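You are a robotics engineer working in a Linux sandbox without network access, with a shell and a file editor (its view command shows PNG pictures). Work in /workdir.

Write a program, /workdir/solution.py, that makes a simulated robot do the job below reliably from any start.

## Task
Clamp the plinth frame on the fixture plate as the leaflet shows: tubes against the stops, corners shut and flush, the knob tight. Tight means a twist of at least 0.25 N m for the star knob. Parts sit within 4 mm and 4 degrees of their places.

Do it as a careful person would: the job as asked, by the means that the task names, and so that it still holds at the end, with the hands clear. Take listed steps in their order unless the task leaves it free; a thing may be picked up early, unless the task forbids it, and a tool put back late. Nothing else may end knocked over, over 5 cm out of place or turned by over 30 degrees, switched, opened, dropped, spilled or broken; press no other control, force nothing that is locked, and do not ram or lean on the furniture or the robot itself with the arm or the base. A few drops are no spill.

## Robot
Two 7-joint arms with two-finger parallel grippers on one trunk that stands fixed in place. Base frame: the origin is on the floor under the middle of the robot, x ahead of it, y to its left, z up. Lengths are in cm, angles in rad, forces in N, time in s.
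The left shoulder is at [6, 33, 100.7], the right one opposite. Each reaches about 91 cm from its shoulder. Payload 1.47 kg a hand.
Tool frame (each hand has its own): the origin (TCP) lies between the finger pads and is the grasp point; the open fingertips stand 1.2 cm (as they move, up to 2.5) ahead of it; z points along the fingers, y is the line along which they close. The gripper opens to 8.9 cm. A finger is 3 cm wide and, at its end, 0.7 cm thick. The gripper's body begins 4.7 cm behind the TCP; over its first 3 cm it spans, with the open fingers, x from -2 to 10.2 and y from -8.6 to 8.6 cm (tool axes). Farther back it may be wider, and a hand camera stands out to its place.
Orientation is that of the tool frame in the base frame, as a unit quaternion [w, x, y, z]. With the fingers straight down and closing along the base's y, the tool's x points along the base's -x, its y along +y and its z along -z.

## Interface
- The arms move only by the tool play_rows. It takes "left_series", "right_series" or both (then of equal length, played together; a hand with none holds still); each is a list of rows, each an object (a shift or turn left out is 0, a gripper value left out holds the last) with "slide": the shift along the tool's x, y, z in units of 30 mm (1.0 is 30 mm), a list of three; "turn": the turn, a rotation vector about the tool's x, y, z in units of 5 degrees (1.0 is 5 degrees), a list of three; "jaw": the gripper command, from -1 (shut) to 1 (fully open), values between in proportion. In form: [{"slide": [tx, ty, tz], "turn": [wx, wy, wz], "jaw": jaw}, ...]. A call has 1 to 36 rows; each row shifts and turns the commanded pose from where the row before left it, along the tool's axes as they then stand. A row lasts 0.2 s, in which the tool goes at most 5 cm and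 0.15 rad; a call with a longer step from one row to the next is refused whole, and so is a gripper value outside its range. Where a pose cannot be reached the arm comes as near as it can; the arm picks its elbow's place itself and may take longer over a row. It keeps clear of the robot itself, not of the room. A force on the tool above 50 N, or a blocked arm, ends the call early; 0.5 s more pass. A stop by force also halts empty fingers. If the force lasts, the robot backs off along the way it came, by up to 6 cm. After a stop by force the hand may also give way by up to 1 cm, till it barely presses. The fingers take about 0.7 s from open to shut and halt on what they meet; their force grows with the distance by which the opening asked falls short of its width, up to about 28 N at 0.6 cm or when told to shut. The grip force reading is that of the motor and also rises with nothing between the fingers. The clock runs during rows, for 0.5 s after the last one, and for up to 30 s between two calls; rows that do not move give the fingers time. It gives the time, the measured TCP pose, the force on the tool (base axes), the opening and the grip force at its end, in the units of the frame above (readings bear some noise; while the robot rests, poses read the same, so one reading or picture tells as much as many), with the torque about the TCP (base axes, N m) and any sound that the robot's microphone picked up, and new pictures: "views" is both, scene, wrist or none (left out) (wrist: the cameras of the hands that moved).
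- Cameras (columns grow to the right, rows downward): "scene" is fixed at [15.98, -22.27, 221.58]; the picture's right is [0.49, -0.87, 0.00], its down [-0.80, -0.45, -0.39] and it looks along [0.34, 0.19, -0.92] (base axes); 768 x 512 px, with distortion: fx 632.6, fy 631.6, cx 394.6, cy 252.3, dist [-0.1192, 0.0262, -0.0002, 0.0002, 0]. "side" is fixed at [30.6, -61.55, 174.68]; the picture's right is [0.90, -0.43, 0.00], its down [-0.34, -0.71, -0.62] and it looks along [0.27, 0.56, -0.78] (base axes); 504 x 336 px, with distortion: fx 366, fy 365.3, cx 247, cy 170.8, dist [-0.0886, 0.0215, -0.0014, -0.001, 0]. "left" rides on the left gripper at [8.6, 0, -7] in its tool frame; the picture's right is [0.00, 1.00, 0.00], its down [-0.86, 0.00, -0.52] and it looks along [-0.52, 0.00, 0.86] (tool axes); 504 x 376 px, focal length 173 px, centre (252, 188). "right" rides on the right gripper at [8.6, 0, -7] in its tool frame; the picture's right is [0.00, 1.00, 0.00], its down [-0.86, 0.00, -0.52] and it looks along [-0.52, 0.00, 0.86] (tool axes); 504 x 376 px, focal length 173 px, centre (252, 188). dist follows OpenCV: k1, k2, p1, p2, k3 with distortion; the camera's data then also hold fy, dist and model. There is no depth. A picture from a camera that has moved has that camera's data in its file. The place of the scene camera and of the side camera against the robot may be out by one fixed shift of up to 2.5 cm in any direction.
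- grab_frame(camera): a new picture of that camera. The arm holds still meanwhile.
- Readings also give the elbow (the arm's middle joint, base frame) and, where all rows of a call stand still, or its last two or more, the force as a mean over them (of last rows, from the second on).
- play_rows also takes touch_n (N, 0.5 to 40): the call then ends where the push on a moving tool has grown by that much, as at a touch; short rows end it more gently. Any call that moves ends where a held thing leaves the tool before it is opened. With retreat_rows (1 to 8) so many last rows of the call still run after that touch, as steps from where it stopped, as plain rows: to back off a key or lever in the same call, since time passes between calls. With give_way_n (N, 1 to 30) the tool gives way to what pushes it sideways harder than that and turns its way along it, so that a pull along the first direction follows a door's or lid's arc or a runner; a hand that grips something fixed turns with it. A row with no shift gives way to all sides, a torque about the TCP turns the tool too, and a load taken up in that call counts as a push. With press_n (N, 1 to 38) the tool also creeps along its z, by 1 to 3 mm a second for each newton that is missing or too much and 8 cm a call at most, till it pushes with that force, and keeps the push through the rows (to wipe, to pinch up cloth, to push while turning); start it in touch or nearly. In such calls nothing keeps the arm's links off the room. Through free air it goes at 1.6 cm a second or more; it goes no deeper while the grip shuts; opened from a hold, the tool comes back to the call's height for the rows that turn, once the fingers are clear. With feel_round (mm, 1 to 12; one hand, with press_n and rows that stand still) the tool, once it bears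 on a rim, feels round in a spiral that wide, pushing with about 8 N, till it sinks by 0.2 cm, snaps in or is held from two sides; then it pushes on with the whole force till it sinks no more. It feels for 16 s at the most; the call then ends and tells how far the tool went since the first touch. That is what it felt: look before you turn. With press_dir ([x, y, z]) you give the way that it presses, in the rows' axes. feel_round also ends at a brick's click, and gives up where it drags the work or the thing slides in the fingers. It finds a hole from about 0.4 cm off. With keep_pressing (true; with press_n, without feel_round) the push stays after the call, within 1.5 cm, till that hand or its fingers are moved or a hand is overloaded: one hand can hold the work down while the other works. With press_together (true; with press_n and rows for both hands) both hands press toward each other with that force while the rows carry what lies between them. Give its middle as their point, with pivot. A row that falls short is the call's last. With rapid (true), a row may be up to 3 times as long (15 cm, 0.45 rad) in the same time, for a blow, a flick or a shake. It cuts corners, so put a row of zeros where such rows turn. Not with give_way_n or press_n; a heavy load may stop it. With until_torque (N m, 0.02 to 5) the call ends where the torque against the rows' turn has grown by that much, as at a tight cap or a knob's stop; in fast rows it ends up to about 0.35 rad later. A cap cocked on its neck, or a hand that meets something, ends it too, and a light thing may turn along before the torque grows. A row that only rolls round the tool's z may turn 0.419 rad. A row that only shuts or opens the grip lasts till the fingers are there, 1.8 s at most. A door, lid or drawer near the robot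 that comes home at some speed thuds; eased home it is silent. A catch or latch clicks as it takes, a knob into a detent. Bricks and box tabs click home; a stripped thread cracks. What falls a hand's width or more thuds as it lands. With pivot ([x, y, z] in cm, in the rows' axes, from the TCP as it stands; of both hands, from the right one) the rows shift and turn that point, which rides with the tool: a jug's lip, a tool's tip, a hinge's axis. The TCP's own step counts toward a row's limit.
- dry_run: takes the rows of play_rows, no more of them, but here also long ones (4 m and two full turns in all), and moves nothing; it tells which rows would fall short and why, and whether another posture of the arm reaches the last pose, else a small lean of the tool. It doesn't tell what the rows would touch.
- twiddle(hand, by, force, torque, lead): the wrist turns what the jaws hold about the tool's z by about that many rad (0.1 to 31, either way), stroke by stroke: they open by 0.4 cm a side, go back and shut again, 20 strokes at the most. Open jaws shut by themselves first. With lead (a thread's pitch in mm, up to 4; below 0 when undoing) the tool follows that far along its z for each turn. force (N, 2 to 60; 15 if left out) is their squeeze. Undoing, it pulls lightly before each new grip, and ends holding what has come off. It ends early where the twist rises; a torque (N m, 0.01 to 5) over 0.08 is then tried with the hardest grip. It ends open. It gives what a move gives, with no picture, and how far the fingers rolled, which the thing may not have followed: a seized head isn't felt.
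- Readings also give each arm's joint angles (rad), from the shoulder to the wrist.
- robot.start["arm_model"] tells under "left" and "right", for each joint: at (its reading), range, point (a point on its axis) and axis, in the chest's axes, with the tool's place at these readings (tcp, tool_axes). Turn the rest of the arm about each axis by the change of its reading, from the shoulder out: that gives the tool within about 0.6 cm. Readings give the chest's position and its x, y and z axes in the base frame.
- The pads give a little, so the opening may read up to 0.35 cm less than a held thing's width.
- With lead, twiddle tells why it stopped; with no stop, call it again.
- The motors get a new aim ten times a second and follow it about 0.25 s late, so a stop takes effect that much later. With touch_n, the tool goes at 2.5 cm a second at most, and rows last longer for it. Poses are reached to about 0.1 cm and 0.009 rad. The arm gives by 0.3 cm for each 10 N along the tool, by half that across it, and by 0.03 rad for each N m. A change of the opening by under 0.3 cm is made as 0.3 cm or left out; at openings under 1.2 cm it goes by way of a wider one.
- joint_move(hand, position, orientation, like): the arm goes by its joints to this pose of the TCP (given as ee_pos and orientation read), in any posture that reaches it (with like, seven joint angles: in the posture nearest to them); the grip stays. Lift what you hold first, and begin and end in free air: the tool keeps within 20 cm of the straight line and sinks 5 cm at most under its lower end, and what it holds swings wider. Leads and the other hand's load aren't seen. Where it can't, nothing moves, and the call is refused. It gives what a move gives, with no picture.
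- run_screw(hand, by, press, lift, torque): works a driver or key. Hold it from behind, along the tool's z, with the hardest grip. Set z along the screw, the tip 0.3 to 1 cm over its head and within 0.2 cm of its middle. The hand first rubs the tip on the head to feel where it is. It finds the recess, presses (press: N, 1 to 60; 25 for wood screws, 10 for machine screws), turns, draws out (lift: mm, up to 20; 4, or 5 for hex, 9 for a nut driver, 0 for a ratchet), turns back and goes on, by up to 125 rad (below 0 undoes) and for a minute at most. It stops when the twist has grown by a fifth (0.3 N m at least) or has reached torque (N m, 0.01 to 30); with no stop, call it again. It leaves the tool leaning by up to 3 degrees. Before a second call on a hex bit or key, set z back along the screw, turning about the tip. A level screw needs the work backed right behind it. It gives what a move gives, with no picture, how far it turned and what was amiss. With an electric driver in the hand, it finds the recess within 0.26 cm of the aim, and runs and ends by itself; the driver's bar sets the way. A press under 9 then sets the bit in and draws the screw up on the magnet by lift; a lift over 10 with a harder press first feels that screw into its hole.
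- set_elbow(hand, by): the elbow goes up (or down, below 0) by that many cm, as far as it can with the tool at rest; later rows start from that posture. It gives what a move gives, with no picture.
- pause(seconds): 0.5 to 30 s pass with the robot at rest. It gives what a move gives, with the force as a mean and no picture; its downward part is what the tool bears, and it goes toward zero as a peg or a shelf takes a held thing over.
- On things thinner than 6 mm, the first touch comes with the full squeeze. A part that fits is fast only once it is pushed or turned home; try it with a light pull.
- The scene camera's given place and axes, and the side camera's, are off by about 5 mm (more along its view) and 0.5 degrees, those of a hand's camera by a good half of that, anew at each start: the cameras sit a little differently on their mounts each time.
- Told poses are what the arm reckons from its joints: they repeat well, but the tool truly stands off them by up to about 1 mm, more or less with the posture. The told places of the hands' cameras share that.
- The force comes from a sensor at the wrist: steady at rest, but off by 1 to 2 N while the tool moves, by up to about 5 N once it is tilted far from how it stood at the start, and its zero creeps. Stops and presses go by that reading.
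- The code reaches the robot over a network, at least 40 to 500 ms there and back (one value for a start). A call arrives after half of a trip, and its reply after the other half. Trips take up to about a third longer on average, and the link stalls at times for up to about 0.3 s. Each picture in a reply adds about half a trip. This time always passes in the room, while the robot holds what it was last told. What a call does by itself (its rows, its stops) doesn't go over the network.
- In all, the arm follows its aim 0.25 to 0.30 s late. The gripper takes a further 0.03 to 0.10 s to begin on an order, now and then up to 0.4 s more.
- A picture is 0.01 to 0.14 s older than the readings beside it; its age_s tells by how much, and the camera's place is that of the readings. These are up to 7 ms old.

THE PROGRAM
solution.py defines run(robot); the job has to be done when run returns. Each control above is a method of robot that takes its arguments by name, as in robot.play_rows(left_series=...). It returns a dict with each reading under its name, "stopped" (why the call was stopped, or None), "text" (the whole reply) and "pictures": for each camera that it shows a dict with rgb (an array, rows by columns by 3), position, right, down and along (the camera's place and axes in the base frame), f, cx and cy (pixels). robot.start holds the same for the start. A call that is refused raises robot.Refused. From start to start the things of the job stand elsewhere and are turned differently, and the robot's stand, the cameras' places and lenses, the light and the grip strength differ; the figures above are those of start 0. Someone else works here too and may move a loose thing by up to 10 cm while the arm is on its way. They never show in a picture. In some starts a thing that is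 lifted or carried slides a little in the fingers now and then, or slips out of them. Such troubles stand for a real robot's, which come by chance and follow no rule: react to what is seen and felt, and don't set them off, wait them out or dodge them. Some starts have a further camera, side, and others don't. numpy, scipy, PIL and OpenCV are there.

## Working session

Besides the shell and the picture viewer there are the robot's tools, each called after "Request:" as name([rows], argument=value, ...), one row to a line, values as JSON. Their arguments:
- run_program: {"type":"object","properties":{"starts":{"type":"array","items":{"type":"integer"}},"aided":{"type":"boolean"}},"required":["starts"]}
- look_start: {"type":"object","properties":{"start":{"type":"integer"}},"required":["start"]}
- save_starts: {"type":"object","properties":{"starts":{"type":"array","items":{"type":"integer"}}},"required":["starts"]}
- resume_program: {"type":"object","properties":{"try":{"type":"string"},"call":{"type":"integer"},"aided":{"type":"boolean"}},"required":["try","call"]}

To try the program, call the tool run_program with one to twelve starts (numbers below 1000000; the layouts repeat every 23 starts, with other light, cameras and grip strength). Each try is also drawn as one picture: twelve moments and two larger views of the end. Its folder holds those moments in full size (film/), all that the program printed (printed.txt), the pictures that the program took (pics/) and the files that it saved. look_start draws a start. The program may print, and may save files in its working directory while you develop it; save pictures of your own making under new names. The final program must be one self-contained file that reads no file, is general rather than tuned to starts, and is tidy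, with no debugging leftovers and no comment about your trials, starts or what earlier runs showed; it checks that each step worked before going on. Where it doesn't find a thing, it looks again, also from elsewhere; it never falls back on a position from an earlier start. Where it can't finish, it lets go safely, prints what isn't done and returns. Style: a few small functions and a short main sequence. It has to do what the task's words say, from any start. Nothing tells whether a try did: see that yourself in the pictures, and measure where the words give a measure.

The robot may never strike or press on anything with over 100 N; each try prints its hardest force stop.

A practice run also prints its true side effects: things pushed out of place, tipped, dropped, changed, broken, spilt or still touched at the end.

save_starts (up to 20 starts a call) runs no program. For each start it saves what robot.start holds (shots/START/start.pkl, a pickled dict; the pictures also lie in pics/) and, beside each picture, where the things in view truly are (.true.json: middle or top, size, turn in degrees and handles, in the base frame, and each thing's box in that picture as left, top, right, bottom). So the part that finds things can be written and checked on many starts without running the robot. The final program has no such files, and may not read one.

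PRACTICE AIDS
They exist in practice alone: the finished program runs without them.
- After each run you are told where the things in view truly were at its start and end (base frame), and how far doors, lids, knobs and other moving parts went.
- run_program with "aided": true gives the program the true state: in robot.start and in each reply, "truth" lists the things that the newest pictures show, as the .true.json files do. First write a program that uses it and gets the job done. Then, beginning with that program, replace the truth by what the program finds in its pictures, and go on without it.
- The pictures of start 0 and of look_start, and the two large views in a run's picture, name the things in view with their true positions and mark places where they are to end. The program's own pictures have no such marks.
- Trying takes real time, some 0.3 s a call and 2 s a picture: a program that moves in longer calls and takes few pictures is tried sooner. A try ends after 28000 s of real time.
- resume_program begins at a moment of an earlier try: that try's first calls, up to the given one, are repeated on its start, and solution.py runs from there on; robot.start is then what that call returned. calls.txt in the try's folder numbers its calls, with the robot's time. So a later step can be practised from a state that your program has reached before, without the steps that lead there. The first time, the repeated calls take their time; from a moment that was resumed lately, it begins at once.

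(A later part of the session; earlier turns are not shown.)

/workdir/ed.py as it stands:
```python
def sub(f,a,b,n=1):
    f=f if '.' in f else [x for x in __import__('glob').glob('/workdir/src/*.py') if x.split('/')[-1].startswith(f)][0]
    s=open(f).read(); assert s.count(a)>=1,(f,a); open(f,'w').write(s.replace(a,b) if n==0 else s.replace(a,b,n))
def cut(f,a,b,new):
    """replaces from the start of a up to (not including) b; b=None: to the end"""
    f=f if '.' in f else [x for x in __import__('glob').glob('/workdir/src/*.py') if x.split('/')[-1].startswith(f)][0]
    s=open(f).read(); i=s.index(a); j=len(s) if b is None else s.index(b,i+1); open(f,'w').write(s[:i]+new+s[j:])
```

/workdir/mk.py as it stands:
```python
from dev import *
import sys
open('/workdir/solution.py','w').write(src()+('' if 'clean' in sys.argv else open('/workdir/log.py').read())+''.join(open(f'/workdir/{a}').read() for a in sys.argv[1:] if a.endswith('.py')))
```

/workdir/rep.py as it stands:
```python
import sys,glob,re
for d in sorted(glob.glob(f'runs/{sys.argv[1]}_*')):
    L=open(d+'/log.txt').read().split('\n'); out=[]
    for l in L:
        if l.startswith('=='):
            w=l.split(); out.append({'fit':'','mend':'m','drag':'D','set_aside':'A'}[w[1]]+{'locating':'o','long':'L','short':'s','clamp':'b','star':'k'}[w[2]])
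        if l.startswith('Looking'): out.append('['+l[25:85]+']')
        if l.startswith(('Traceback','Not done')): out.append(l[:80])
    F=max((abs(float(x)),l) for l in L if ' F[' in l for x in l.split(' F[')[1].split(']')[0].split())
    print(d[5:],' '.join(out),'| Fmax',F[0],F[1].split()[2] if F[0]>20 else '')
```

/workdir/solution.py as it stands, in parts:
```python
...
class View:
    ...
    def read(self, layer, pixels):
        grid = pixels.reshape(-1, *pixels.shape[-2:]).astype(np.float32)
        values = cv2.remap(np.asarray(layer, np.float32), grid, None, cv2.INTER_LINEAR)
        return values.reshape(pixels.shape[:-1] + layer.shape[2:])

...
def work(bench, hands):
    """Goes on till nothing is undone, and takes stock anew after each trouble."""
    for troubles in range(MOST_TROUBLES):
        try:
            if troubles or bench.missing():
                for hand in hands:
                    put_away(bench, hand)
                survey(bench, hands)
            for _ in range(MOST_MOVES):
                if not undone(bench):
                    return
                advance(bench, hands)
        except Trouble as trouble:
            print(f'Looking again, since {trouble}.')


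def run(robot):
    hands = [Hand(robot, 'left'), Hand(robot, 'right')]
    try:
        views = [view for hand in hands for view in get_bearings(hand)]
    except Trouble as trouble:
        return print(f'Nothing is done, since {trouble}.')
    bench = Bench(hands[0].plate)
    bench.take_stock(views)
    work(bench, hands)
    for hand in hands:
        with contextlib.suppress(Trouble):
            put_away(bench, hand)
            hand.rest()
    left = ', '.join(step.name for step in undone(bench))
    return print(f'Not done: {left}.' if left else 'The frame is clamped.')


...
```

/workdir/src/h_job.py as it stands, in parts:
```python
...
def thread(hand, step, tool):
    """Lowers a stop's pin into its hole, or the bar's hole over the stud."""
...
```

View /workdir/v/c.png

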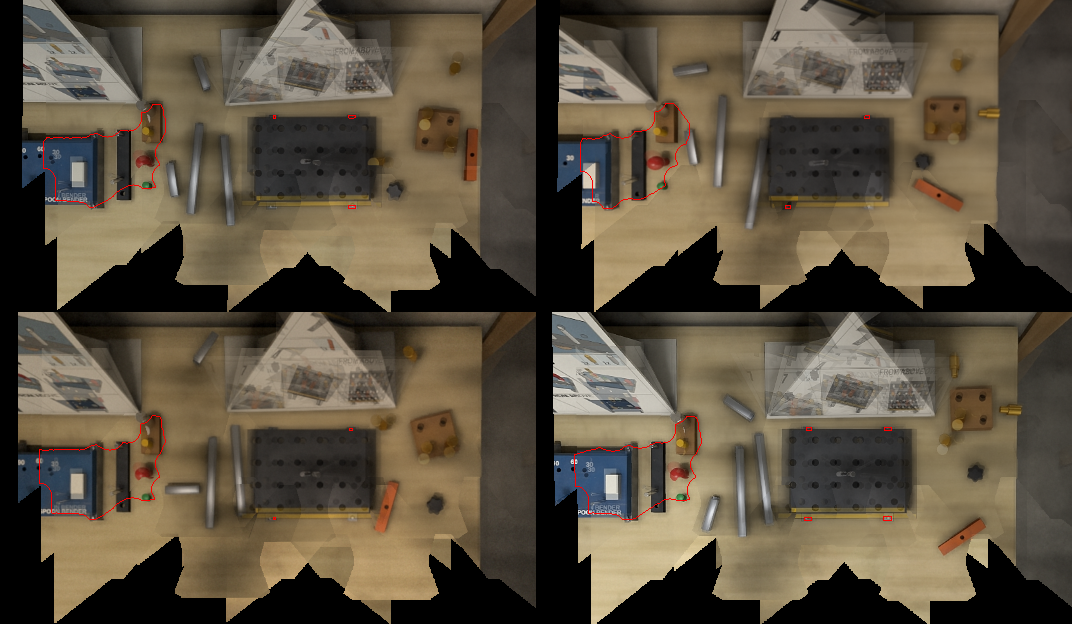

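```bash
cd /workdir; python3 - <<'E'
from ed import *
sub('h_job',"        except Trouble as trouble:\n            print(f'Looking again","        except (Trouble, hands[0].robot.Refused) as trouble:\n            print(f'Looking again")
sub('h_job',"with contextlib.suppress(Trouble):\n            put_away","with contextlib.suppress(Trouble, robot.Refused):\n            put_away")
E
python3 mk.py; python3 -c "import ast;ast.parse(open('solution.py').read())"
```

```text
(no output)
```

Request:
run_program(starts=[6,9,14,16,17,18], aided=true)

```text
start 6: the program ran to its end; ended at 941 s after 365 calls; force stops 0; side effects: none; picture: runs/025_start6/film.png
truly, at the start (base frame, cm): locating stop middle [69.7, -12.3, 76.5], turned 158.0 degrees; locating stop middle [86.8, -21.5, 76.5], turned -78.0 degrees; locating stop middle [69.2, -26.3, 76.9], turned -90.0 degrees; locating stop middle [81.3, -29.9, 76.5], turned 4.0 degrees; long tube middle [62.3, 26.2, 75.0], turned 5.0 degrees; short tube middle [59.9, 39.2, 75.0], turned 70.0 degrees; short tube middle [89.3, 35.8, 75.0], turned -34.0 degrees; long tube middle [63.9, 31.4, 75.0], turned 3.0 degrees; clamp bar middle [41.2, -19.6, 74.6], turned 62.0 degrees; star knob middle [59.1, -10.7, 75.3], turned -160.0 degrees; push cap middle [55.5, 47.5, 74.8], turned -90.0 degrees; square stop rack middle [72.0, -23.5, 75.2], turned -90.0 degrees; ball handle middle [61.5, 47.0, 76.5], turned -90.0 degrees
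truly, at the end (base frame, cm): locating stop middle [64.0, 18.5, 78.5], turned 145.0 degrees; locating stop middle [64.0, -6.5, 78.5], turned -83.0 degrees; locating stop middle [69.0, -1.5, 78.5], turned -72.0 degrees; locating stop middle [69.0, 13.5, 78.5], turned 38.0 degrees; long tube middle [56.4, 6.0, 79.0], turned -90.0 degrees; short tube middle [61.6, 16.3, 79.0], turned 0.0 degrees; short tube middle [61.6, -4.3, 79.0], turned 0.0 degrees; long tube middle [66.8, 6.0, 79.0], turned -90.0 degrees; clamp bar middle [61.6, 6.0, 80.6], turned 89.0 degrees; star knob middle [61.5, 6.0, 82.5], turned -167.0 degrees; ball handle middle [61.5, 47.0, 76.5], turned -90.0 degrees; push cap middle [55.5, 47.5, 74.8], turned -90.0 degrees; angle stop middle [68.5, 46.0, 76.5], turned -90.0 degrees; bending lever middle [60.7, 53.5, 76.2], turned 0.0 degrees; tall stop middle [73.5, 46.0, 77.3], turned -90.0 degrees; short stop rack middle [71.0, 46.0, 75.0], turned -90.0 degrees
Looking again, since the right hand did not get there: stopped in row 3 (right hand): the held thing left the tool; the commanded pose is now the measured one.
The frame is clamped.

start 9: the program ran to its end; ended at 1388 s after 536 calls; force stops 0; side effects: none; picture: runs/025_start9/film.png
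truly, at the start (base frame, cm): locating stop middle [67.4, -22.7, 76.9], turned -76.0 degrees; locating stop middle [73.3, -11.9, 76.5], turned -13.0 degrees; locating stop middle [68.8, -28.1, 76.9], turned -76.0 degrees; locating stop middle [90.4, -19.3, 76.5], turned 177.0 degrees; long tube middle [62.2, 24.3, 75.0], turned 5.0 degrees; short tube middle [57.5, 38.2, 75.0], turned 91.0 degrees; short tube middle [92.9, 32.6, 75.0], turned -35.0 degrees; long tube middle [59.2, 31.1, 75.0], turned -2.0 degrees; clamp bar middle [53.1, -12.7, 74.6], turned 74.0 degrees; star knob middle [53.8, -24.7, 75.3], turned 18.0 degrees; square stop rack middle [70.8, -24.7, 75.2], turned -76.0 degrees
truly, at the end (base frame, cm): locating stop middle [69.0, -1.5, 78.5], turned -21.0 degrees; locating stop middle [69.0, 13.5, 78.5], turned 57.0 degrees; locating stop middle [64.0, 18.5, 78.5], turned 71.0 degrees; locating stop middle [64.0, -6.5, 78.5], turned 163.0 degrees; long tube middle [56.4, 6.0, 79.0], turned -90.0 degrees; short tube middle [61.6, 16.3, 79.0], turned 0.0 degrees; short tube middle [61.6, -4.3, 79.0], turned 0.0 degrees; long tube middle [66.8, 6.0, 79.0], turned -90.0 degrees; clamp bar middle [61.6, 5.9, 80.6], turned 90.0 degrees; star knob middle [61.5, 6.0, 82.5], turned -1.0 degrees; ball handle middle [61.5, 47.0, 76.5], turned -90.0 degrees; push cap middle [55.5, 47.5, 74.8], turned -90.0 degrees; angle stop middle [68.5, 46.0, 76.5], turned -90.0 degrees; bending lever middle [60.7, 53.5, 76.2], turned 0.0 degrees; tall stop middle [73.5, 46.0, 77.3], turned -90.0 degrees; short stop rack middle [71.0, 46.0, 75.0], turned -90.0 degrees
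Looking again, since the right hand did not get there: stopped in row 4 (right hand): the held thing left the tool; the commanded pose is now the measured one.
Looking again, since the right hand did not get there: stopped in row 3 (right hand): the held thing left the tool; the commanded pose is now the measured one.
Looking again, since the fingers met something on the way to the long tube.
Looking again, since the short tube is no longer where it was.
The frame is clamped.

start 14: the program ran to its end; ended at 1445 s after 506 calls; force stops 0; side effects: none; picture: runs/025_start14/film.png
truly, at the start (base frame, cm): locating stop middle [72.6, -13.4, 76.5], turned -24.0 degrees; locating stop middle [74.8, -20.7, 76.9], turned -90.0 degrees; locating stop middle [66.5, -31.7, 76.5], turned 135.0 degrees; locating stop middle [81.1, -27.3, 75.2], turned 102.0 degrees; long tube middle [56.4, 24.5, 75.0], turned -171.0 degrees; short tube middle [44.2, 36.5, 75.0], turned 50.0 degrees; short tube middle [68.0, 35.9, 75.0], turned 12.0 degrees; long tube middle [71.5, 30.8, 75.0], turned -2.0 degrees; clamp bar middle [84.7, -25.5, 74.6], turned -172.0 degrees; star knob middle [60.4, -21.1, 75.3], turned -162.0 degrees; square stop rack middle [72.0, -23.5, 75.2], turned -90.0 degrees; push cap middle [55.5, 47.5, 74.8], turned -90.0 degrees; ball handle middle [61.5, 47.0, 76.5], turned -90.0 degrees
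truly, at the end (base frame, cm): locating stop middle [64.0, 18.5, 78.5], turned 0.0 degrees; locating stop middle [69.0, -1.5, 78.5], turned -56.0 degrees; locating stop middle [69.0, 13.5, 78.5], turned -166.0 degrees; locating stop middle [64.0, -6.5, 78.5], turned 130.0 degrees; long tube middle [56.5, 6.1, 79.0], turned 90.0 degrees; short tube middle [61.6, -4.3, 79.0], turned 0.0 degrees; short tube middle [61.6, 16.2, 79.0], turned 0.0 degrees; long tube middle [66.8, 5.9, 79.0], turned -90.0 degrees; clamp bar middle [61.6, 6.0, 80.6], turned 90.0 degrees; star knob middle [61.5, 6.0, 82.5], turned -179.0 degrees; ball handle middle [61.5, 47.0, 76.5], turned -90.0 degrees; push cap middle [55.5, 47.5, 74.8], turned -90.0 degrees; angle stop middle [68.5, 46.0, 76.5], turned -90.0 degrees; bending lever middle [60.7, 53.5, 76.2], turned 0.0 degrees; tall stop middle [73.5, 46.0, 77.3], turned -90.0 degrees; short stop rack middle [71.0, 46.0, 75.0], turned -90.0 degrees
Looking again, since the back right stop did not go home.
Looking again, since the back right stop did not go home.
Looking again, since the fingers missed the clamp bar.
Looking again, since the right hand did not get there: stopped in row 3 (right hand): the held thing left the tool; the commanded pose is now the measured one.
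Looking again, since the right hand did not get there: stopped in row 3 (right hand): the held thing left the tool; the commanded pose is now the measured one.
The frame is clamped.

start 16: the program ran to its end; ended at 988 s after 390 calls; force stops 0; side effects: none; picture: runs/025_start16/film.png
truly, at the start (base frame, cm): locating stop middle [69.0, -21.0, 76.9], turned -97.0 degrees; locating stop middle [73.0, -12.2, 76.5], turned -23.0 degrees; locating stop middle [70.1, -32.9, 76.5], turned 29.0 degrees; locating stop middle [73.8, -27.3, 76.9], turned -97.0 degrees; long tube middle [58.1, 23.5, 75.0], turned -9.0 degrees; short tube middle [55.6, 40.8, 75.0], turned 65.0 degrees; short tube middle [68.0, 39.5, 75.0], turned 3.0 degrees; long tube middle [73.1, 33.2, 75.0], turned 0.0 degrees; clamp bar middle [63.0, -11.6, 74.6], turned 90.0 degrees; star knob middle [54.7, -23.6, 75.3], turned 71.0 degrees; push cap middle [55.5, 47.5, 74.8], turned -90.0 degrees
truly, at the end (base frame, cm): locating stop middle [64.0, 18.5, 78.5], turned -72.0 degrees; locating stop middle [64.0, -6.5, 78.5], turned -26.0 degrees; locating stop middle [69.0, 13.5, 78.5], turned 54.0 degrees; locating stop middle [69.0, -1.5, 78.5], turned -71.0 degrees; long tube middle [56.4, 5.9, 79.0], turned -90.0 degrees; short tube middle [61.6, 16.2, 79.0], turned 0.0 degrees; short tube middle [61.6, -4.3, 79.0], turned 0.0 degrees; long tube middle [66.8, 6.0, 79.0], turned -90.0 degrees; clamp bar middle [61.6, 6.0, 80.6], turned 90.0 degrees; star knob middle [61.5, 6.0, 82.5], turned 79.0 degrees; ball handle middle [61.5, 47.0, 76.5], turned -90.0 degrees; push cap middle [55.5, 47.5, 74.8], turned -90.0 degrees; angle stop middle [68.5, 46.0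, 76.5], turned -90.0 degrees; bending lever middle [60.7, 53.5, 76.2], turned 0.0 degrees; tall stop middle [73.5, 46.0, 77.3], turned -90.0 degrees; short stop rack middle [71.0, 46.0, 75.0], turned -90.0 degrees
The frame is clamped.

start 17: the program ran to its end; ended at 1174 s after 430 calls; force stops 0; side effects: none; picture: runs/025_start17/film.png
truly, at the start (base frame, cm): locating stop middle [67.0, -17.9, 76.9], turned -88.0 degrees; locating stop middle [82.6, -21.6, 76.5], turned -32.0 degrees; locating stop middle [67.2, -23.5, 76.9], turned -88.0 degrees; locating stop middle [61.2, -30.3, 76.5], turned 111.0 degrees; long tube middle [62.1, 22.1, 75.0], turned 3.0 degrees; short tube middle [58.1, 41.3, 75.0], turned -2.0 degrees; short tube middle [86.4, 40.4, 75.0], turned -62.0 degrees; long tube middle [55.9, 31.0, 75.0], turned 15.0 degrees; clamp bar middle [46.7, -0.3, 74.6], turned -64.0 degrees; star knob middle [45.2, -8.6, 75.3], turned -28.0 degrees; push cap middle [55.5, 47.5, 74.8], turned -90.0 degrees; square stop rack middle [69.9, -20.6, 75.2], turned -88.0 degrees; bending lever middle [60.7, 53.5, 76.2], turned 0.0 degrees; ball handle middle [61.5, 47.0, 76.5], turned -90.0 degrees; spacer ring middle [55.0, 85.5, 74.4], turned -90.0 degrees
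truly, at the end (base frame, cm): locating stop middle [69.0, 13.5, 78.5], turned -78.0 degrees; locating stop middle [64.0, -6.5, 78.5], turned -19.0 degrees; locating stop middle [69.0, -1.5, 78.5], turned -69.0 degrees; locating stop middle [64.0, 18.5, 78.5], turned 146.0 degrees; long tube middle [56.5, 5.9, 79.0], turned -90.0 degrees; short tube middle [61.6, 16.3, 79.0], turned 0.0 degrees; short tube middle [61.6, -4.2, 79.0], turned 0.0 degrees; long tube middle [66.8, 5.9, 79.0], turned -90.0 degrees; clamp bar middle [61.5, 6.0, 80.6], turned -90.0 degrees; star knob middle [61.5, 6.0, 82.5], turned -47.0 degrees; ball handle middle [61.5, 47.0, 76.5], turned -90.0 degrees; push cap middle [55.5, 47.5, 74.8], turned -90.0 degrees; angle stop middle [68.5, 46.0, 76.5], turned -90.0 degrees; bending lever middle [60.7, 53.5, 76.2], turned 0.0 degrees; tall stop middle [73.5, 46.0, 77.3], turned -90.0 degrees; short stop rack middle [71.0, 46.0, 75.0], turned -90.0 degrees
Looking again, since the left hand did not get there: stopped in row 6 (left hand): the held thing left the tool; the commanded pose is now the measured one.
The frame is clamped.

start 18: the program ran to its end; ended at 721 s after 256 calls; force stops 0; side effects: none; picture: runs/025_start18/film.png
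truly, at the start (base frame, cm): locating stop middle [64.7, -18.0, 76.5], turned -85.0 degrees; locating stop middle [84.5, -16.8, 76.5], turned 64.0 degrees; locating stop middle [67.7, -30.7, 76.9], turned -102.0 degrees; locating stop middle [87.2, -25.8, 76.5], turned -29.0 degrees; long tube middle [57.6, 26.4, 75.0], turned -9.0 degrees; short tube middle [47.3, 41.6, 75.0], turned -99.0 degrees; short tube middle [80.0, 36.6, 75.0], turned 176.0 degrees; long tube middle [65.6, 32.0, 75.0], turned 0.0 degrees; clamp bar middle [45.0, -19.1, 74.6], turned 159.0 degrees; star knob middle [65.7, -11.6, 75.3], turned -155.0 degrees; square stop rack middle [71.0, -28.6, 75.2], turned -102.0 degrees; push cap middle [55.5, 47.5, 74.8], turned -90.0 degrees
truly, at the end (base frame, cm): locating stop middle [69.0, 13.5, 78.5], turned -64.0 degrees; locating stop middle [64.0, -6.5, 78.5], turned 54.0 degrees; locating stop middle [69.0, -1.5, 78.5], turned -76.0 degrees; locating stop middle [64.0, 18.5, 78.5], turned 17.0 degrees; long tube middle [56.5, 6.0, 79.0], turned -90.0 degrees; short tube middle [61.6, -4.3, 79.0], turned 180.0 degrees; short tube middle [61.6, 16.3, 79.0], turned 180.0 degrees; long tube middle [66.8, 6.1, 79.0], turned -90.0 degrees; clamp bar middle [61.5, 6.0, 80.6], turned -91.0 degrees; star knob middle [61.5, 6.0, 82.5], turned 121.0 degrees; ball handle middle [61.5, 47.0, 76.5], turned -90.0 degrees; push cap middle [55.5, 47.5, 74.8], turned -90.0 degrees; angle stop middle [68.5, 46.0, 76.5], turned -90.0 degrees; bending lever middle [60.7, 53.5, 76.2], turned 0.0 degrees; tall stop middle [73.5, 46.0, 77.3], turned -90.0 degrees; short stop rack middle [71.0, 46.0, 75.0], turned -90.0 degrees
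The frame is clamped.
```

```bash
cd /workdir; python3 rep.py 025; cat sh.py; ls runs/025_start14 | grep -v pkl
```

```text
025_start14 o [back right stop did not go home.] o [back right stop did not go home.] o o o Ao o L mL s ms s ms ms L mL Ab [fingers missed the clamp bar.] [right hand did not get there: stopped in row 3 (right hand):] Ab [right hand did not get there: stopped in row 3 (right hand):] b k | Fmax 8.8 
025_start16 o o o o L s ms As s ms DL L Db b k mk | Fmax 16.1 
025_start17 o o o o L mL s ms Ds s ms DL L [left hand did not get there: stopped in row 6 (left hand): t] L Db b k | Fmax 9.4 
025_start18 o o o o L s ms s ms L b k | Fmax 7.3 
025_start6 o o [right hand did not get there: stopped in row 3 (right hand):] o o o L mL s ms s ms L mL b Dk k | Fmax 6.8 
025_start9 o [right hand did not get there: stopped in row 4 (right hand):] o o o [right hand did not get there: stopped in row 3 (right hand):] o o L [fingers met something on the way to the long tube.] L mL mL s ms Ds s [short tube is no longer where it was.] Ds s ms L mL b k | Fmax 7.1 
import sys,re
L=[l for l in open(sys.argv[1]+'/log.txt').read().split('\n') if 'stops so far' not in l]
pat=sys.argv[2]; n=int(sys.argv[3]); k=int(sys.argv[4]) if len(sys.argv)>4 else 0; skip=int(sys.argv[5]) if len(sys.argv)>5 else 0
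i=[i for i,l in enumerate(L) if pat in l][k]
for l in L[i+skip:i+n]:
    l=re.sub(r' +',' ',l).replace('fit.','').replace('take.','').replace('approach.','').replace('inspect.inspect','inspect').replace('[ ','[').replace(' ]',']')
    print(re.sub(r'STOP stopped in row.*touch.*','TOUCH',l)[:150])
calls.txt
film
film.png
log.txt
pics
printed.txt
solution.py
```

```bash
cd /workdir; grep -n -B22 -A6 "did not go home" runs/025_start14/log.txt | cut -c1-230 | head -75
```

```text
1-  [0] l  [ 42.79  17.62 104.84] [180.   -0.   -0.1] F[0. 0. 0.] w8.89
2-  [0] r  [ 40.83 -21.81 103.95] [180.   -0.1   0. ] F[0. 0. 0.] w8.89
3-  [4] l get_bearings.unfold [55.98 42.02 97.  ] [ 0.  -0.   0.2] F[-0.2  0.1  0.2] w8.89
4-  [44] r get_bearings.unfold [ 56.02 -42.09  96.99] [-0.3 -0.   0.2] F[ 0.1 -0.1  0.2] w8.89
5-STOCK leaflet [77.7  6.  74. ] 0.76 | leaflet [76.1 69.9 74. ] 0.50 | rack [ 72.  -23.4  74. ] 0.67 | long tube [56.4 24.6 74. ] 0.82 | long tube [71.4 30.9 74. ] 0.80 | short tube [67.9 36.  74. ] 0.81 | short tube [44.2 36.5 7
6-== fit locating stop back right stop cost 0.2 right at [ 66.1 -31.7  79.1] [ 1. 10. -0.] w2.5
7-  [114] r fit.take.approach.grip [ 56.11 -42.01  96.89] [0.2 0.2 0.1] F[ 0.4 -0.4 -0.3] w3.67
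8-  [116] r fit.take.approach.travel [ 65.62 -31.76  86.03] [ 0.8 10.   0. ] F[ 0.4  0.1 -0.1] w3.67
9-  SEEN sight locating stop score 0.96 moved 0.07 err [ 0.07 -0.04  0.  ] 0.0 tilt 0
10-  [118] r fit.take.approach.go [ 66.23 -31.64  82.26] [ 0.9 10.   0. ] F[ 0.7 -0.2  0. ] w3.67
11-  SEEN sight locating stop score 0.94 moved 0.10 err [0.16 0.01 0.  ] 0.0 tilt 0
12-  [121] r fit.take.pick_up [ 66.18 -31.68  79.03] [ 0.9 10.   0. ] F[ 0.1 -0.2  0.1] w3.67
13-  [127] r fit.take.pick_up.grip [ 66.19 -31.67  79.06] [ 0.9 10.   0. ] F[ 0.1 -0.1  0. ] w2.48
14-  [128] r fit.take.go [ 66.18 -31.71  82.06] [ 0.9 10.   0. ] F[ 0.4  0.1 -1.7] w2.48
15-  [132] r fit.travel [68.49 -1.68 86.09] [30.1 10.   0.2] F[ 0.1  0.  -1.7] w2.48
16-  [133] r fit.go [68.47 -1.66 84.18] [30.2 10.   0.1] F[ 0.1 -0.1 -1.5] w2.48
17-  [136] r fit.thread.touch [68.53 -1.64 83.01] [30.2 10.   0.1] F[0.4 0.4 0.3] w2.48 STOP touch
18-  [152] r fit.thread [68.85 -2.91 82.81] [30.4 10.6 -0.4] F[ 0.  -1.6  8.2] w2.48
19-      TEXT ['the right tool went since the first touch: [0.28, -1.28, -0.21]']
20:Looking again, since the back right stop did not go home.
21-  [155] r put_away.set_down.travel [44.77  5.87 81.58] [45.2  9.6  0.6] F[ 0.1  0.  -1.7] w2.48
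22-  [158] r put_away.set_down.travel.go [45.07  5.73 82.09] [45.2  9.7  0.1] F[ 0.4 -0.2 -1.7] w2.48
23-  [163] r put_away.set_down.touch [45.05  5.72 78.8 ] [45.2  9.9 -0. ] F[0.2 0.1 0.4] w2.48 STOP touch
24-  [164] r put_away.set_down.let_go.grip [45.05  5.72 78.8 ] [45.2  9.9 -0. ] F[0.4 0.  0.3] w3.71
25-  [166] r put_away.set_down.let_go.go [44.99  5.67 83.86] [45.2  9.9 -0. ] F[ 0.1  0.1 -0.2] w3.71
26-  [191] l survey.inspect.inspect.travel [40.86 22.58 93.54] [-25.2  20.2   0. ] F[-0.2 -0.3 -0.2] w8.89
27-  [192] l survey.inspect.inspect.grip [40.86 22.58 93.53] [-25.2  20.2   0. ] F[ 0.  -0.2 -0.2] w8.89
28-  LOWSCORE locating stop 0.00
29-  LOWSCORE locating stop 0.00
30-  ERRS 
31-STOCK leaflet [77.7  6.  74. ] 0.76 | leaflet [76.1 69.9 74. ] 0.50 | rack [ 72.2 -23.4  74.5] 0.53 | long tube [56.3 24.6 74. ] 0.82 | long tube [71.3 30.9 74. ] 0.80 | short tube [44.2 36.6 74. ] 0.84 | short tube [67.9 35.9 
32-== fit locating stop back right stop cost 0.4 right at [ 74.3 -20.9  80.3] [13. 10. -0.] w2.5
33-  [259] r fit.take.approach.grip [ 55.99 -41.99  97.  ] [ 0.1  0.1 -0.2] F[0.6 0.3 0.3] w3.71
34-  [263] r fit.take.approach.travel [ 73.95 -21.12  87.34] [13.1 10.   0.2] F[0.3 0.1 0.4] w3.71
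35-  SEEN sight locating stop score 0.96 moved 0.81 err [ 0.3  -0.04  0.79] 0.0 tilt 0
36-  [265] r fit.take.approach.go [ 75.16 -20.8   83.53] [13.1 10.1  0.2] F[0.4 0.1 0.4] w3.71
37-  SEEN sight locating stop score 0.91 moved 0.40 err [0.64 0.17 0.79] 0.0 tilt 0
38-  [267] r fit.take.pick_up [ 75.15 -20.78  80.39] [13.1 10.1  0.2] F[ 0.5  0.1 -0.1] w3.71
39-  [270] r fit.take.pick_up.grip [ 75.16 -20.74  80.44] [13.1 10.1  0.2] F[0.8 0.2 0.2] w2.48
40-  [271] r fit.take.go [ 75.12 -20.79  83.32] [13.1 10.1  0.2] F[ 0.5 -0.2 -1.8] w2.48
41-  [274] r fit.travel [69.1  -1.55 86.12] [29.7 10.   0.3] F[ 0.3 -0.1 -2.2] w2.48
42-  [276] r fit.go [69.03 -1.47 84.22] [29.6 10.1  0.4] F[ 0.   0.4 -1.4] w2.48
43-  [278] r fit.thread.touch [69.11 -1.42 84.01] [29.6 10.2  0.4] F[0.5 0.3 0.2] w2.48 STOP touch
44-  [293] r fit.thread [69.44 -2.77 83.8 ] [29.9 10.4  0.3] F[-0.9  0.2  7.3] w2.48
45-      TEXT ['the right tool went since the first touch: [0.37, -1.3, -0.19]']
46:Looking again, since the back right stop did not go home.
47-  [297] r put_away.set_down.travel [45.33 13.99 81.41] [45.   9.9 -0. ] F[ 0.2  0.1 -1.8] w2.48
48-  [299] r put_away.set_down.travel.go [45.39 14.15 82.15] [45.   9.9 -0. ] F[ 0.7  0.3 -1.2] w2.48
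49-  [304] r put_away.set_down.touch [45.38 14.06 79.8 ] [45.   9.9  0.1] F[0.7 0.2 0. ] w2.48 STOP touch
50-  [305] r put_away.set_down.let_go.grip [45.38 14.06 79.8 ] [45.   9.9  0.1] F[ 0.6 -0.1  0.2] w3.6
51-  [306] r put_away.set_down.let_go.go [45.32 14.03 84.76] [45.   9.9  0.1] F[ 0.4 -0.3  0.1] w3.6
52-  [332] l survey.inspect.inspect.travel [40.92  9.43 93.61] [24.9 20.1 -0.1] F[ 0.   0.  -0.2] w8.89
```

```bash
cd /workdir; grep -n "^STOCK" runs/025_start14/log.txt | cut -c1-620 | head -3; python3 sh.py runs/025_start14 "== fit" 16 2; ls runs/025_start14/*.pkl | sed 's/.*\///' | head -50 | tr '\n' ' '; cat lp.py
```

```text
5:STOCK leaflet [77.7  6.  74. ] 0.76 | leaflet [76.1 69.9 74. ] 0.50 | rack [ 72.  -23.4  74. ] 0.67 | long tube [56.4 24.6 74. ] 0.82 | long tube [71.4 30.9 74. ] 0.80 | short tube [67.9 36.  74. ] 0.81 | short tube [44.2 36.5 74. ] 0.79 | clamp bar [ 84.6 -25.4  74. ] 0.77 | star knob [ 60.3 -21.   74. ] 0.80 | locating stop [ 66.5 -31.7  74. ] 0.86 | locating stop [ 78.6 -27.7  75.2] 0.83 | locating stop [ 72.4 -13.4  74. ] 0.83 | locating stop [ 74.7 -20.7  74.4] 0.80
31:STOCK leaflet [77.7  6.  74. ] 0.76 | leaflet [76.1 69.9 74. ] 0.50 | rack [ 72.2 -23.4  74.5] 0.53 | long tube [56.3 24.6 74. ] 0.82 | long tube [71.3 30.9 74. ] 0.80 | short tube [44.2 36.6 74. ] 0.84 | short tube [67.9 35.9 74. ] 0.83 | clamp bar [ 84.6 -25.4  74. ] 0.78 | star knob [ 60.3 -21.1  74. ] 0.77 | locating stop [ 78.7 -27.7  75.2] 0.85 | locating stop [45.1  5.9 74. ] 0.82 | locating stop [ 72.5 -13.4  74. ] 0.82 | locating stop [ 74.3 -20.9  75.2] 0.67
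57:STOCK leaflet [77.7  6.  74. ] 0.76 | leaflet [76.1 69.9 74. ] 0.50 | rack [ 71.9 -23.5  74. ] 0.75 | long tube [56.4 24.5 74. ] 0.82 | long tube [71.4 30.9 74. ] 0.80 | short tube [67.9 36.  74. ] 0.83 | short tube [44.2 36.6 74. ] 0.80 | clamp bar [ 84.6 -25.4  74. ] 0.79 | star knob [ 60.4 -21.   74. ] 0.84 | locating stop [45.1  5.9 74. ] 0.86 | locating stop [45.  13.9 74. ] 0.86 | locating stop [ 72.5 -13.4  74. ] 0.84 | locating stop [ 78.7 -27.6  75.2] 0.82
== fit locating stop back right stop cost 0.4 left at [44.6 14. 79.1] [-25. 10. -0.] w2.5
 [396] l grip [55.96 42. 96.92] [-0.1 -0.3 -0.1] F[-0.1 0.2 0.] w3.64
 [400] l travel [44.08 14.17 86.12] [-24.4 9.9 -0.3] F[0. -0.1 -0.1] w3.64
 SEEN sight locating stop score 0.96 moved 0.09 err [0.04 0.11 0.] 0.0 tilt 0
 [401] l go [44.61 13.88 82.36] [-24.4 9.8 -0.1] F[0. 0.3 0.1] w3.64
 SEEN sight locating stop score 0.97 moved 0.06 err [0.06 0.06 0.] 0.0 tilt 0
 [404] l pick_up [44.62 13.92 79.13] [-24.4 9.8 -0.1] F[0.2 0.1 0.1] w3.64
 [406] l pick_up.grip [44.62 13.92 79.15] [-24.4 9.8 -0.1] F[0. 0.2 0.1] w2.48
 [408] l go [44.55 14.01 82.13] [-24.4 9.8 -0.1] F[0.2 0.2 -1.7] w2.48
 [412] l travel [68.53 -1.27 86.13] [-29.7 9.9 -0.3] F[-0.1 0.1 -1.6] w2.48
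 [414] l go [68.55 -1.19 84.13] [-29.6 9.9 -0.3] F[-0.1 0. -1.4] w2.48
 [419] l thread.touch [68.63 -1.24 81.13] [-29.6 10. -0.2] F[-0.9 0.5 2.9] w2.48
 [421] l let_go.grip [68.63 -1.24 81.13] [-29.8 9.9 -0.2] F[0. 0.3 0.3] w3.71
 [422] l let_go.go [68.64 -1.21 85.83] [-29.8 9.9 -0.2] F[-0.2 0.2 0.1] w3.71
 [424] l inspect.travel [68.6 -1.18 88.97] [-29.6 9.9 -0.3] F[-0.2 0.2 0.1] w3.71
 [425] l inspect.grip [68.62 -1.21 88.99] [-30. 9.9 -0.2] F[-0.1 0.1 0.1] w8.89
001_l_get_bearings.sweep.pkl 002_l_get_bearings.sweep.pkl 003_l_get_bearings.sweep.pkl 004_l_get_bearings.sweep.pkl 005_l_get_bearings.sweep.pkl 006_l_get_bearings.pkl 007_l_get_bearings.pkl 008_r_get_bearings.sweep.pkl 009_r_get_bearings.sweep.pkl 010_r_get_bearings.sweep.pkl 011_r_get_bearings.sweep.pkl 012_r_get_bearings.sweep.pkl 013_r_get_bearings.pkl 014_r_get_bearings.pkl 015_r_fit.take.approach.sight.pkl 016_r_fit.take.approach.sight.pkl 017_l_survey.sweep.pkl 018_l_survey.sweep.pkl 019_l_survey.sweep.pkl 020_l_survey.sweep.pkl 021_l_survey.sweep.pkl 022_l_survey.inspect.inspect.pkl 023_l_survey.inspect.inspect.pkl 024_r_survey.sweep.pkl 025_r_survey.sweep.pkl 026_r_survey.sweep.pkl 027_r_survey.sweep.pkl 028_r_survey.sweep.pkl 029_r_fit.take.approach.sight.pkl 030_r_fit.take.approach.sight.pkl 031_l_survey.sweep.pkl 032_l_survey.sweep.pkl 033_l_survey.sweep.pkl 034_l_survey.sweep.pkl 035_l_survey.sweep.pkl 036_l_survey.inspect.inspect.pkl 037_l_survey.inspect.inspect.pkl 038_r_survey.sweep.pkl 039_r_survey.sweep.pkl 040_r_survey.sweep.pkl 041_r_survey.sweep.pkl 042_r_survey.sweep.pkl 043_l_fit.take.approach.sight.pkl 044_l_fit.take.approach.sight.pkl 045_l_inspect.inspect.pkl 046_l_fit.take.approach.sight.pkl 047_l_fit.take.approach.sight.pkl 048_l_inspect.inspect.pkl 049_r_fit.take.approach.sight.pkl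 050_r_fit.take.approach.sight.pkl from dev import *
def loadview(f,g):
    d=pickle.load(open(f,'rb')); pic=dict(d['pic']); pic['rgb']=cv2.imdecode(pic['rgb'],1)[...,::-1].copy()
    v=g['View'](pic,d['tool'],d['opening'],d['mount'])
    if d['wood'] is not None: v.sort_colours(d['wood'])
    return v,d
if __name__=='__main__':
    import sys
    out,cols,sc=sys.argv[1],int(sys.argv[2]),float(sys.argv[3]); ims=[]
    for f in sys.argv[4:]:
        im=cv2.imdecode(pickle.load(open(f,'rb'))['pic']['rgb'],1); im=cv2.resize(im,None,fx=sc,fy=sc,interpolation=cv2.INTER_CUBIC if sc>1 else cv2.INTER_AREA)
        cv2.putText(im,f[5:-4][:48],(3,12),0,0.4,(0,255,255),1); ims.append(im)
    while len(ims)%cols: ims.append(ims[0]*0)
    cv2.imwrite(out,np.vstack([np.hstack(ims[i:i+cols]) for i in range(0,len(ims),cols)]))
```

View /workdir/runs/025_start14/film.png

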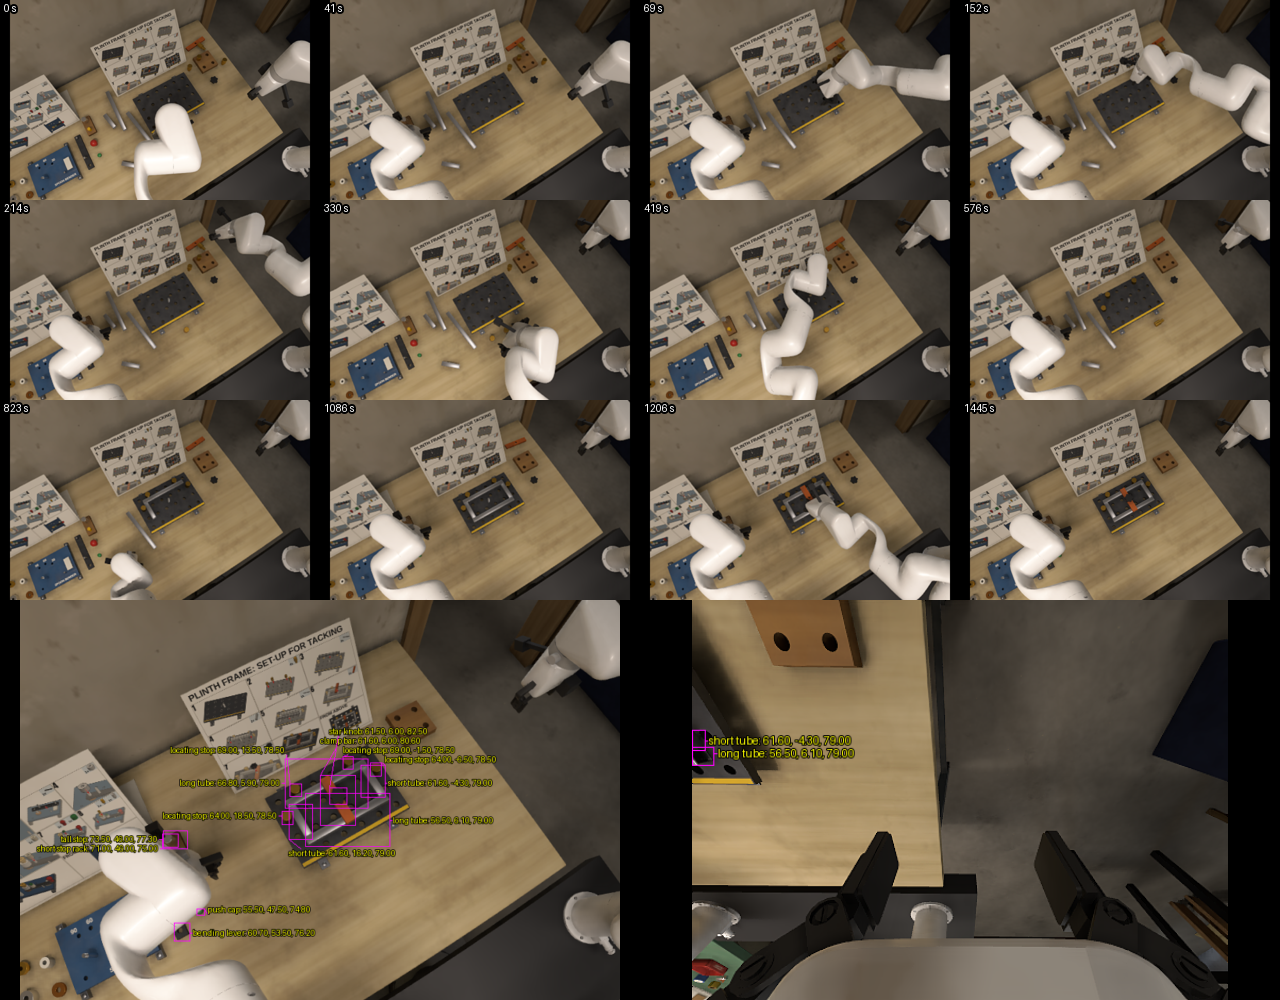

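```bash
cd /workdir; python3 - <<'E'
import glob,re
for d in sorted(glob.glob('runs/02[2-5]_*')):
    try: L=open(d+'/log.txt').read().split('\n')
    except: continue
    hd=''
    for i,l in enumerate(L):
        if l.startswith('=='): hd=l; s=i
        if 'first touch' in l and 'knob' not in hd:
            t=[int(re.search(r'\[(\d+)\]',x).group(1)) for x in L[i-2:i]]
            seen=[x for x in L[s:i] if 'SEEN' in x]
            print(d[5:],hd.split()[2],hd.split(' at ')[0].split()[-1],re.sub(' +',' ',L[i-2].split('touch')[1].split(' F')[0]),t[1]-t[0],l.split('touch: ')[1][:-2],re.sub(' +',' ',seen[-1].split('err')[-1].split(']')[0]) if seen else '', 'FAIL' if 'did not go home' in ''.join(L[i:i+3]) else '')
E
grep -c "thread.touch" runs/02[245]_*/log.txt | awk -F: '{s+=$2} END {print s}'; grep -n "feel_round" runs/025_start14/calls.txt | cut -c1-400 | head -3
```

```text
022_start0 locating right  [68.67 -1.8 82.83] [29.8 10.2 0. ] 8 [-0.14, -0.03, -0.04]  [ 0.12 -0.05 0.  
022_start0 locating right  [68.3 13.02 83.09] [29.9 20. -0.2] 9 [-0.02, -0.08, -0.07]  [ 0.15 -0.1 0.  
022_start0 locating right  [62.95 -7.23 83.08] [30.3 19.7 0.1] 9 [-0.04, 0.06, -0.02]  [ 0.07 -0.08 0.  
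022_start1 locating right  [63.34 17.81 83.03] [45. 19.8 0. ] 19 [0.16, 0.21, -0.1]  [ 0.08 -0.08 0.  
022_start1 clamp left  [61.55 5.72 85.09] [-0.6 0.1 0. ] 5 [0.18, 0.28, -2.43]  [-0.06 -0.2 0.  
022_start2 locating right  [68.33 13. 83.01] [29.8 19.8 0.2] 18 [-0.12, 0.04, -0.05]  [ 0.29 -0.07 0.  
022_start2 locating right  [63.19 17.41 83.53] [45.1 30.3 -0. ] 3 [0.09, 0.08, -0.71]  [ 0.17 -0.01 0.  
92Traceback (most recent call last):
  File "<stdin>", line 11, in <module>
IndexError: list index out of range
```

```bash
cd /workdir; python3 - <<'E'
import glob,re
for d in sorted(glob.glob('runs/02[245]_*')):
    try: L=open(d+'/log.txt').read().split('\n')
    except: continue
    hd=''
    for i,l in enumerate(L):
        if l.startswith('=='): hd=l; s=i
        if 'first touch' in l and 'knob' not in hd:
            t=[int(re.search(r'\[(\d+)\]',x).group(1)) for x in L[i-2:i]]
            seen=[x for x in L[s:i] if 'SEEN' in x]
            nxt=[x for x in L[i:i+5] if 'let_go.grip' in x]
            print(d[5:],hd.split()[2][:4],hd.split(' at ')[0].split()[-1][0],re.sub(' +',' ',L[i-2].split('thread')[1].split(' F')[0])[7:],t[1]-t[0],l.split('touch: ')[1][:-2],re.sub(' +',' ',seen[-1].split('err')[-1].split(']')[0]) if seen else '', 'FAIL' if 'did not go home' in ''.join(L[i:i+3]) else re.sub(' +',' ',nxt[0].split('grip')[1].split(']')[0]) if nxt else '')
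E
head -3 runs/025_start14/calls.txt | cut -c1-300; grep -n "feel" runs/025_start14/calls.txt | cut -c1-400 | head -3
```

```text
022_start0 loca r [68.67 -1.8 82.83] [29.8 10.2 0. ] 8 [-0.14, -0.03, -0.04]  [ 0.12 -0.05 0.   [68.56 -1.82 81.04
022_start0 loca r [68.3 13.02 83.09] [29.9 20. -0.2] 9 [-0.02, -0.08, -0.07]  [ 0.15 -0.1 0.   [68.27 12.97 81.3 
022_start0 loca r [62.95 -7.23 83.08] [30.3 19.7 0.1] 9 [-0.04, 0.06, -0.02]  [ 0.07 -0.08 0.   [62.87 -7.16 81.3 
022_start1 loca r [63.34 17.81 83.03] [45. 19.8 0. ] 19 [0.16, 0.21, -0.1]  [ 0.08 -0.08 0.   [63.55 18.03 81.19
022_start1 clam l [61.55 5.72 85.09] [-0.6 0.1 0. ] 5 [0.18, 0.28, -2.43]  [-0.06 -0.2 0.   [61.77 5.97 82.69
022_start2 loca r [68.33 13. 83.01] [29.8 19.8 0.2] 18 [-0.12, 0.04, -0.05]  [ 0.29 -0.07 0.   [68.21 13.03 81.2 
022_start2 loca r [63.19 17.41 83.53] [45.1 30.3 -0. ] 3 [0.09, 0.08, -0.71]  [ 0.17 -0.01 0.   [63.22 17.6 81.49
024_start10 loca r [62.57 17.01 83.09] [44.7 56.8 0.2] 18 [-0.14, -0.06, -0.29]  [ 0.03 -0.16 -0.05  [62.38 16.95 81.05
024_start10 loca l [62.13 -5.6 83.03] [-30.7 57. 0.9] 8 [0.12, 0.26, -2.07]  [ 0. -0.02 -0.05  [62.26 -5.38 80.97
024_start12 clam l [61.57 5.96 85.08] [-0.2 0.1 0.3] 4 [0.21, 0.05, -2.41]  [-0.1 -0.09 0.   [61.65 5.89 82.75
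024_start13 loca r [68.22 13. 83.1 ] [29.8 19.8 0.2] 4 [-0.05, -0.02, -1.89]  [ 0.03 -0.09 0.   [68.16 12.95 81.09
024_start13 clam l [60.94 6.02 85.19] [-0.2 10.3 0.1] 8 [-0.17, 0.03, -0.04]  [-0.05 0.04 0.   [60.83 6.02 82.84
024_start6 loca r [62.58 -7.44 83.12] [29.7 29.9 -0. ] 18 [-0.14, 0.04, -0.1]  [-0.02 -0.06 0.   [62.4 -7.36 81.23
024_start6 clam l [61.43 5.98 85.08] [-0.5 0.1 0. ] 6 [-0.19, 0.16, -2.41]  [-0.03 0.24 0.   [61.29 6.12 82.67
024_start9 clam l [62.61 5.92 85.06] [-0.3 0.2 0.3] 4 [-0.06, 0.03, -2.36]  [-0.08 -0.01 0.   [62.52 5.9 82.66
025_start14 loca r [68.53 -1.64 83.01] [30.2 10. 0.1] 16 [0.28, -1.28, -0.21]  [0.16 0.01 0.  FAIL
025_start14 loca r [69.11 -1.42 84.01] [29.6 10.2 0.4] 15 [0.37, -1.3, -0.19]  [0.64 0.17 0.79 FAIL
025_start18 loca r [62.37 -7.45 83.21] [29.7 44.7 0.2] 3 [-0.14, -0.1, -0.73]  [0.04 0.02 0.   [62.25 -7.53 81.29
025_start18 clam l [61.58 5.91 84.95] [-0.3 -0.2 0.1] 8 [-0.17, 0.1, -0.02]  [ 0. -0.07 0.   [61.45 5.98 82.69
025_start6 loca r [62.99 17.48 82.96] [45.1 19.5 -0.1] 9 [-0.11, 0.01, -0.04]  [ 0.05 -0.03 0.   [62.9 17.48 81.18
025_start6 clam l [61.44 6.01 85.12] [-0.6 0.2 -0.2] 5 [-0.23, 0.09, -2.41]  [0.02 0.18 0.   [61.24 6.09 82.73
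1 3.7 s joint_move
2 4.7 s play_rows
3 7.5 s play_rows
```

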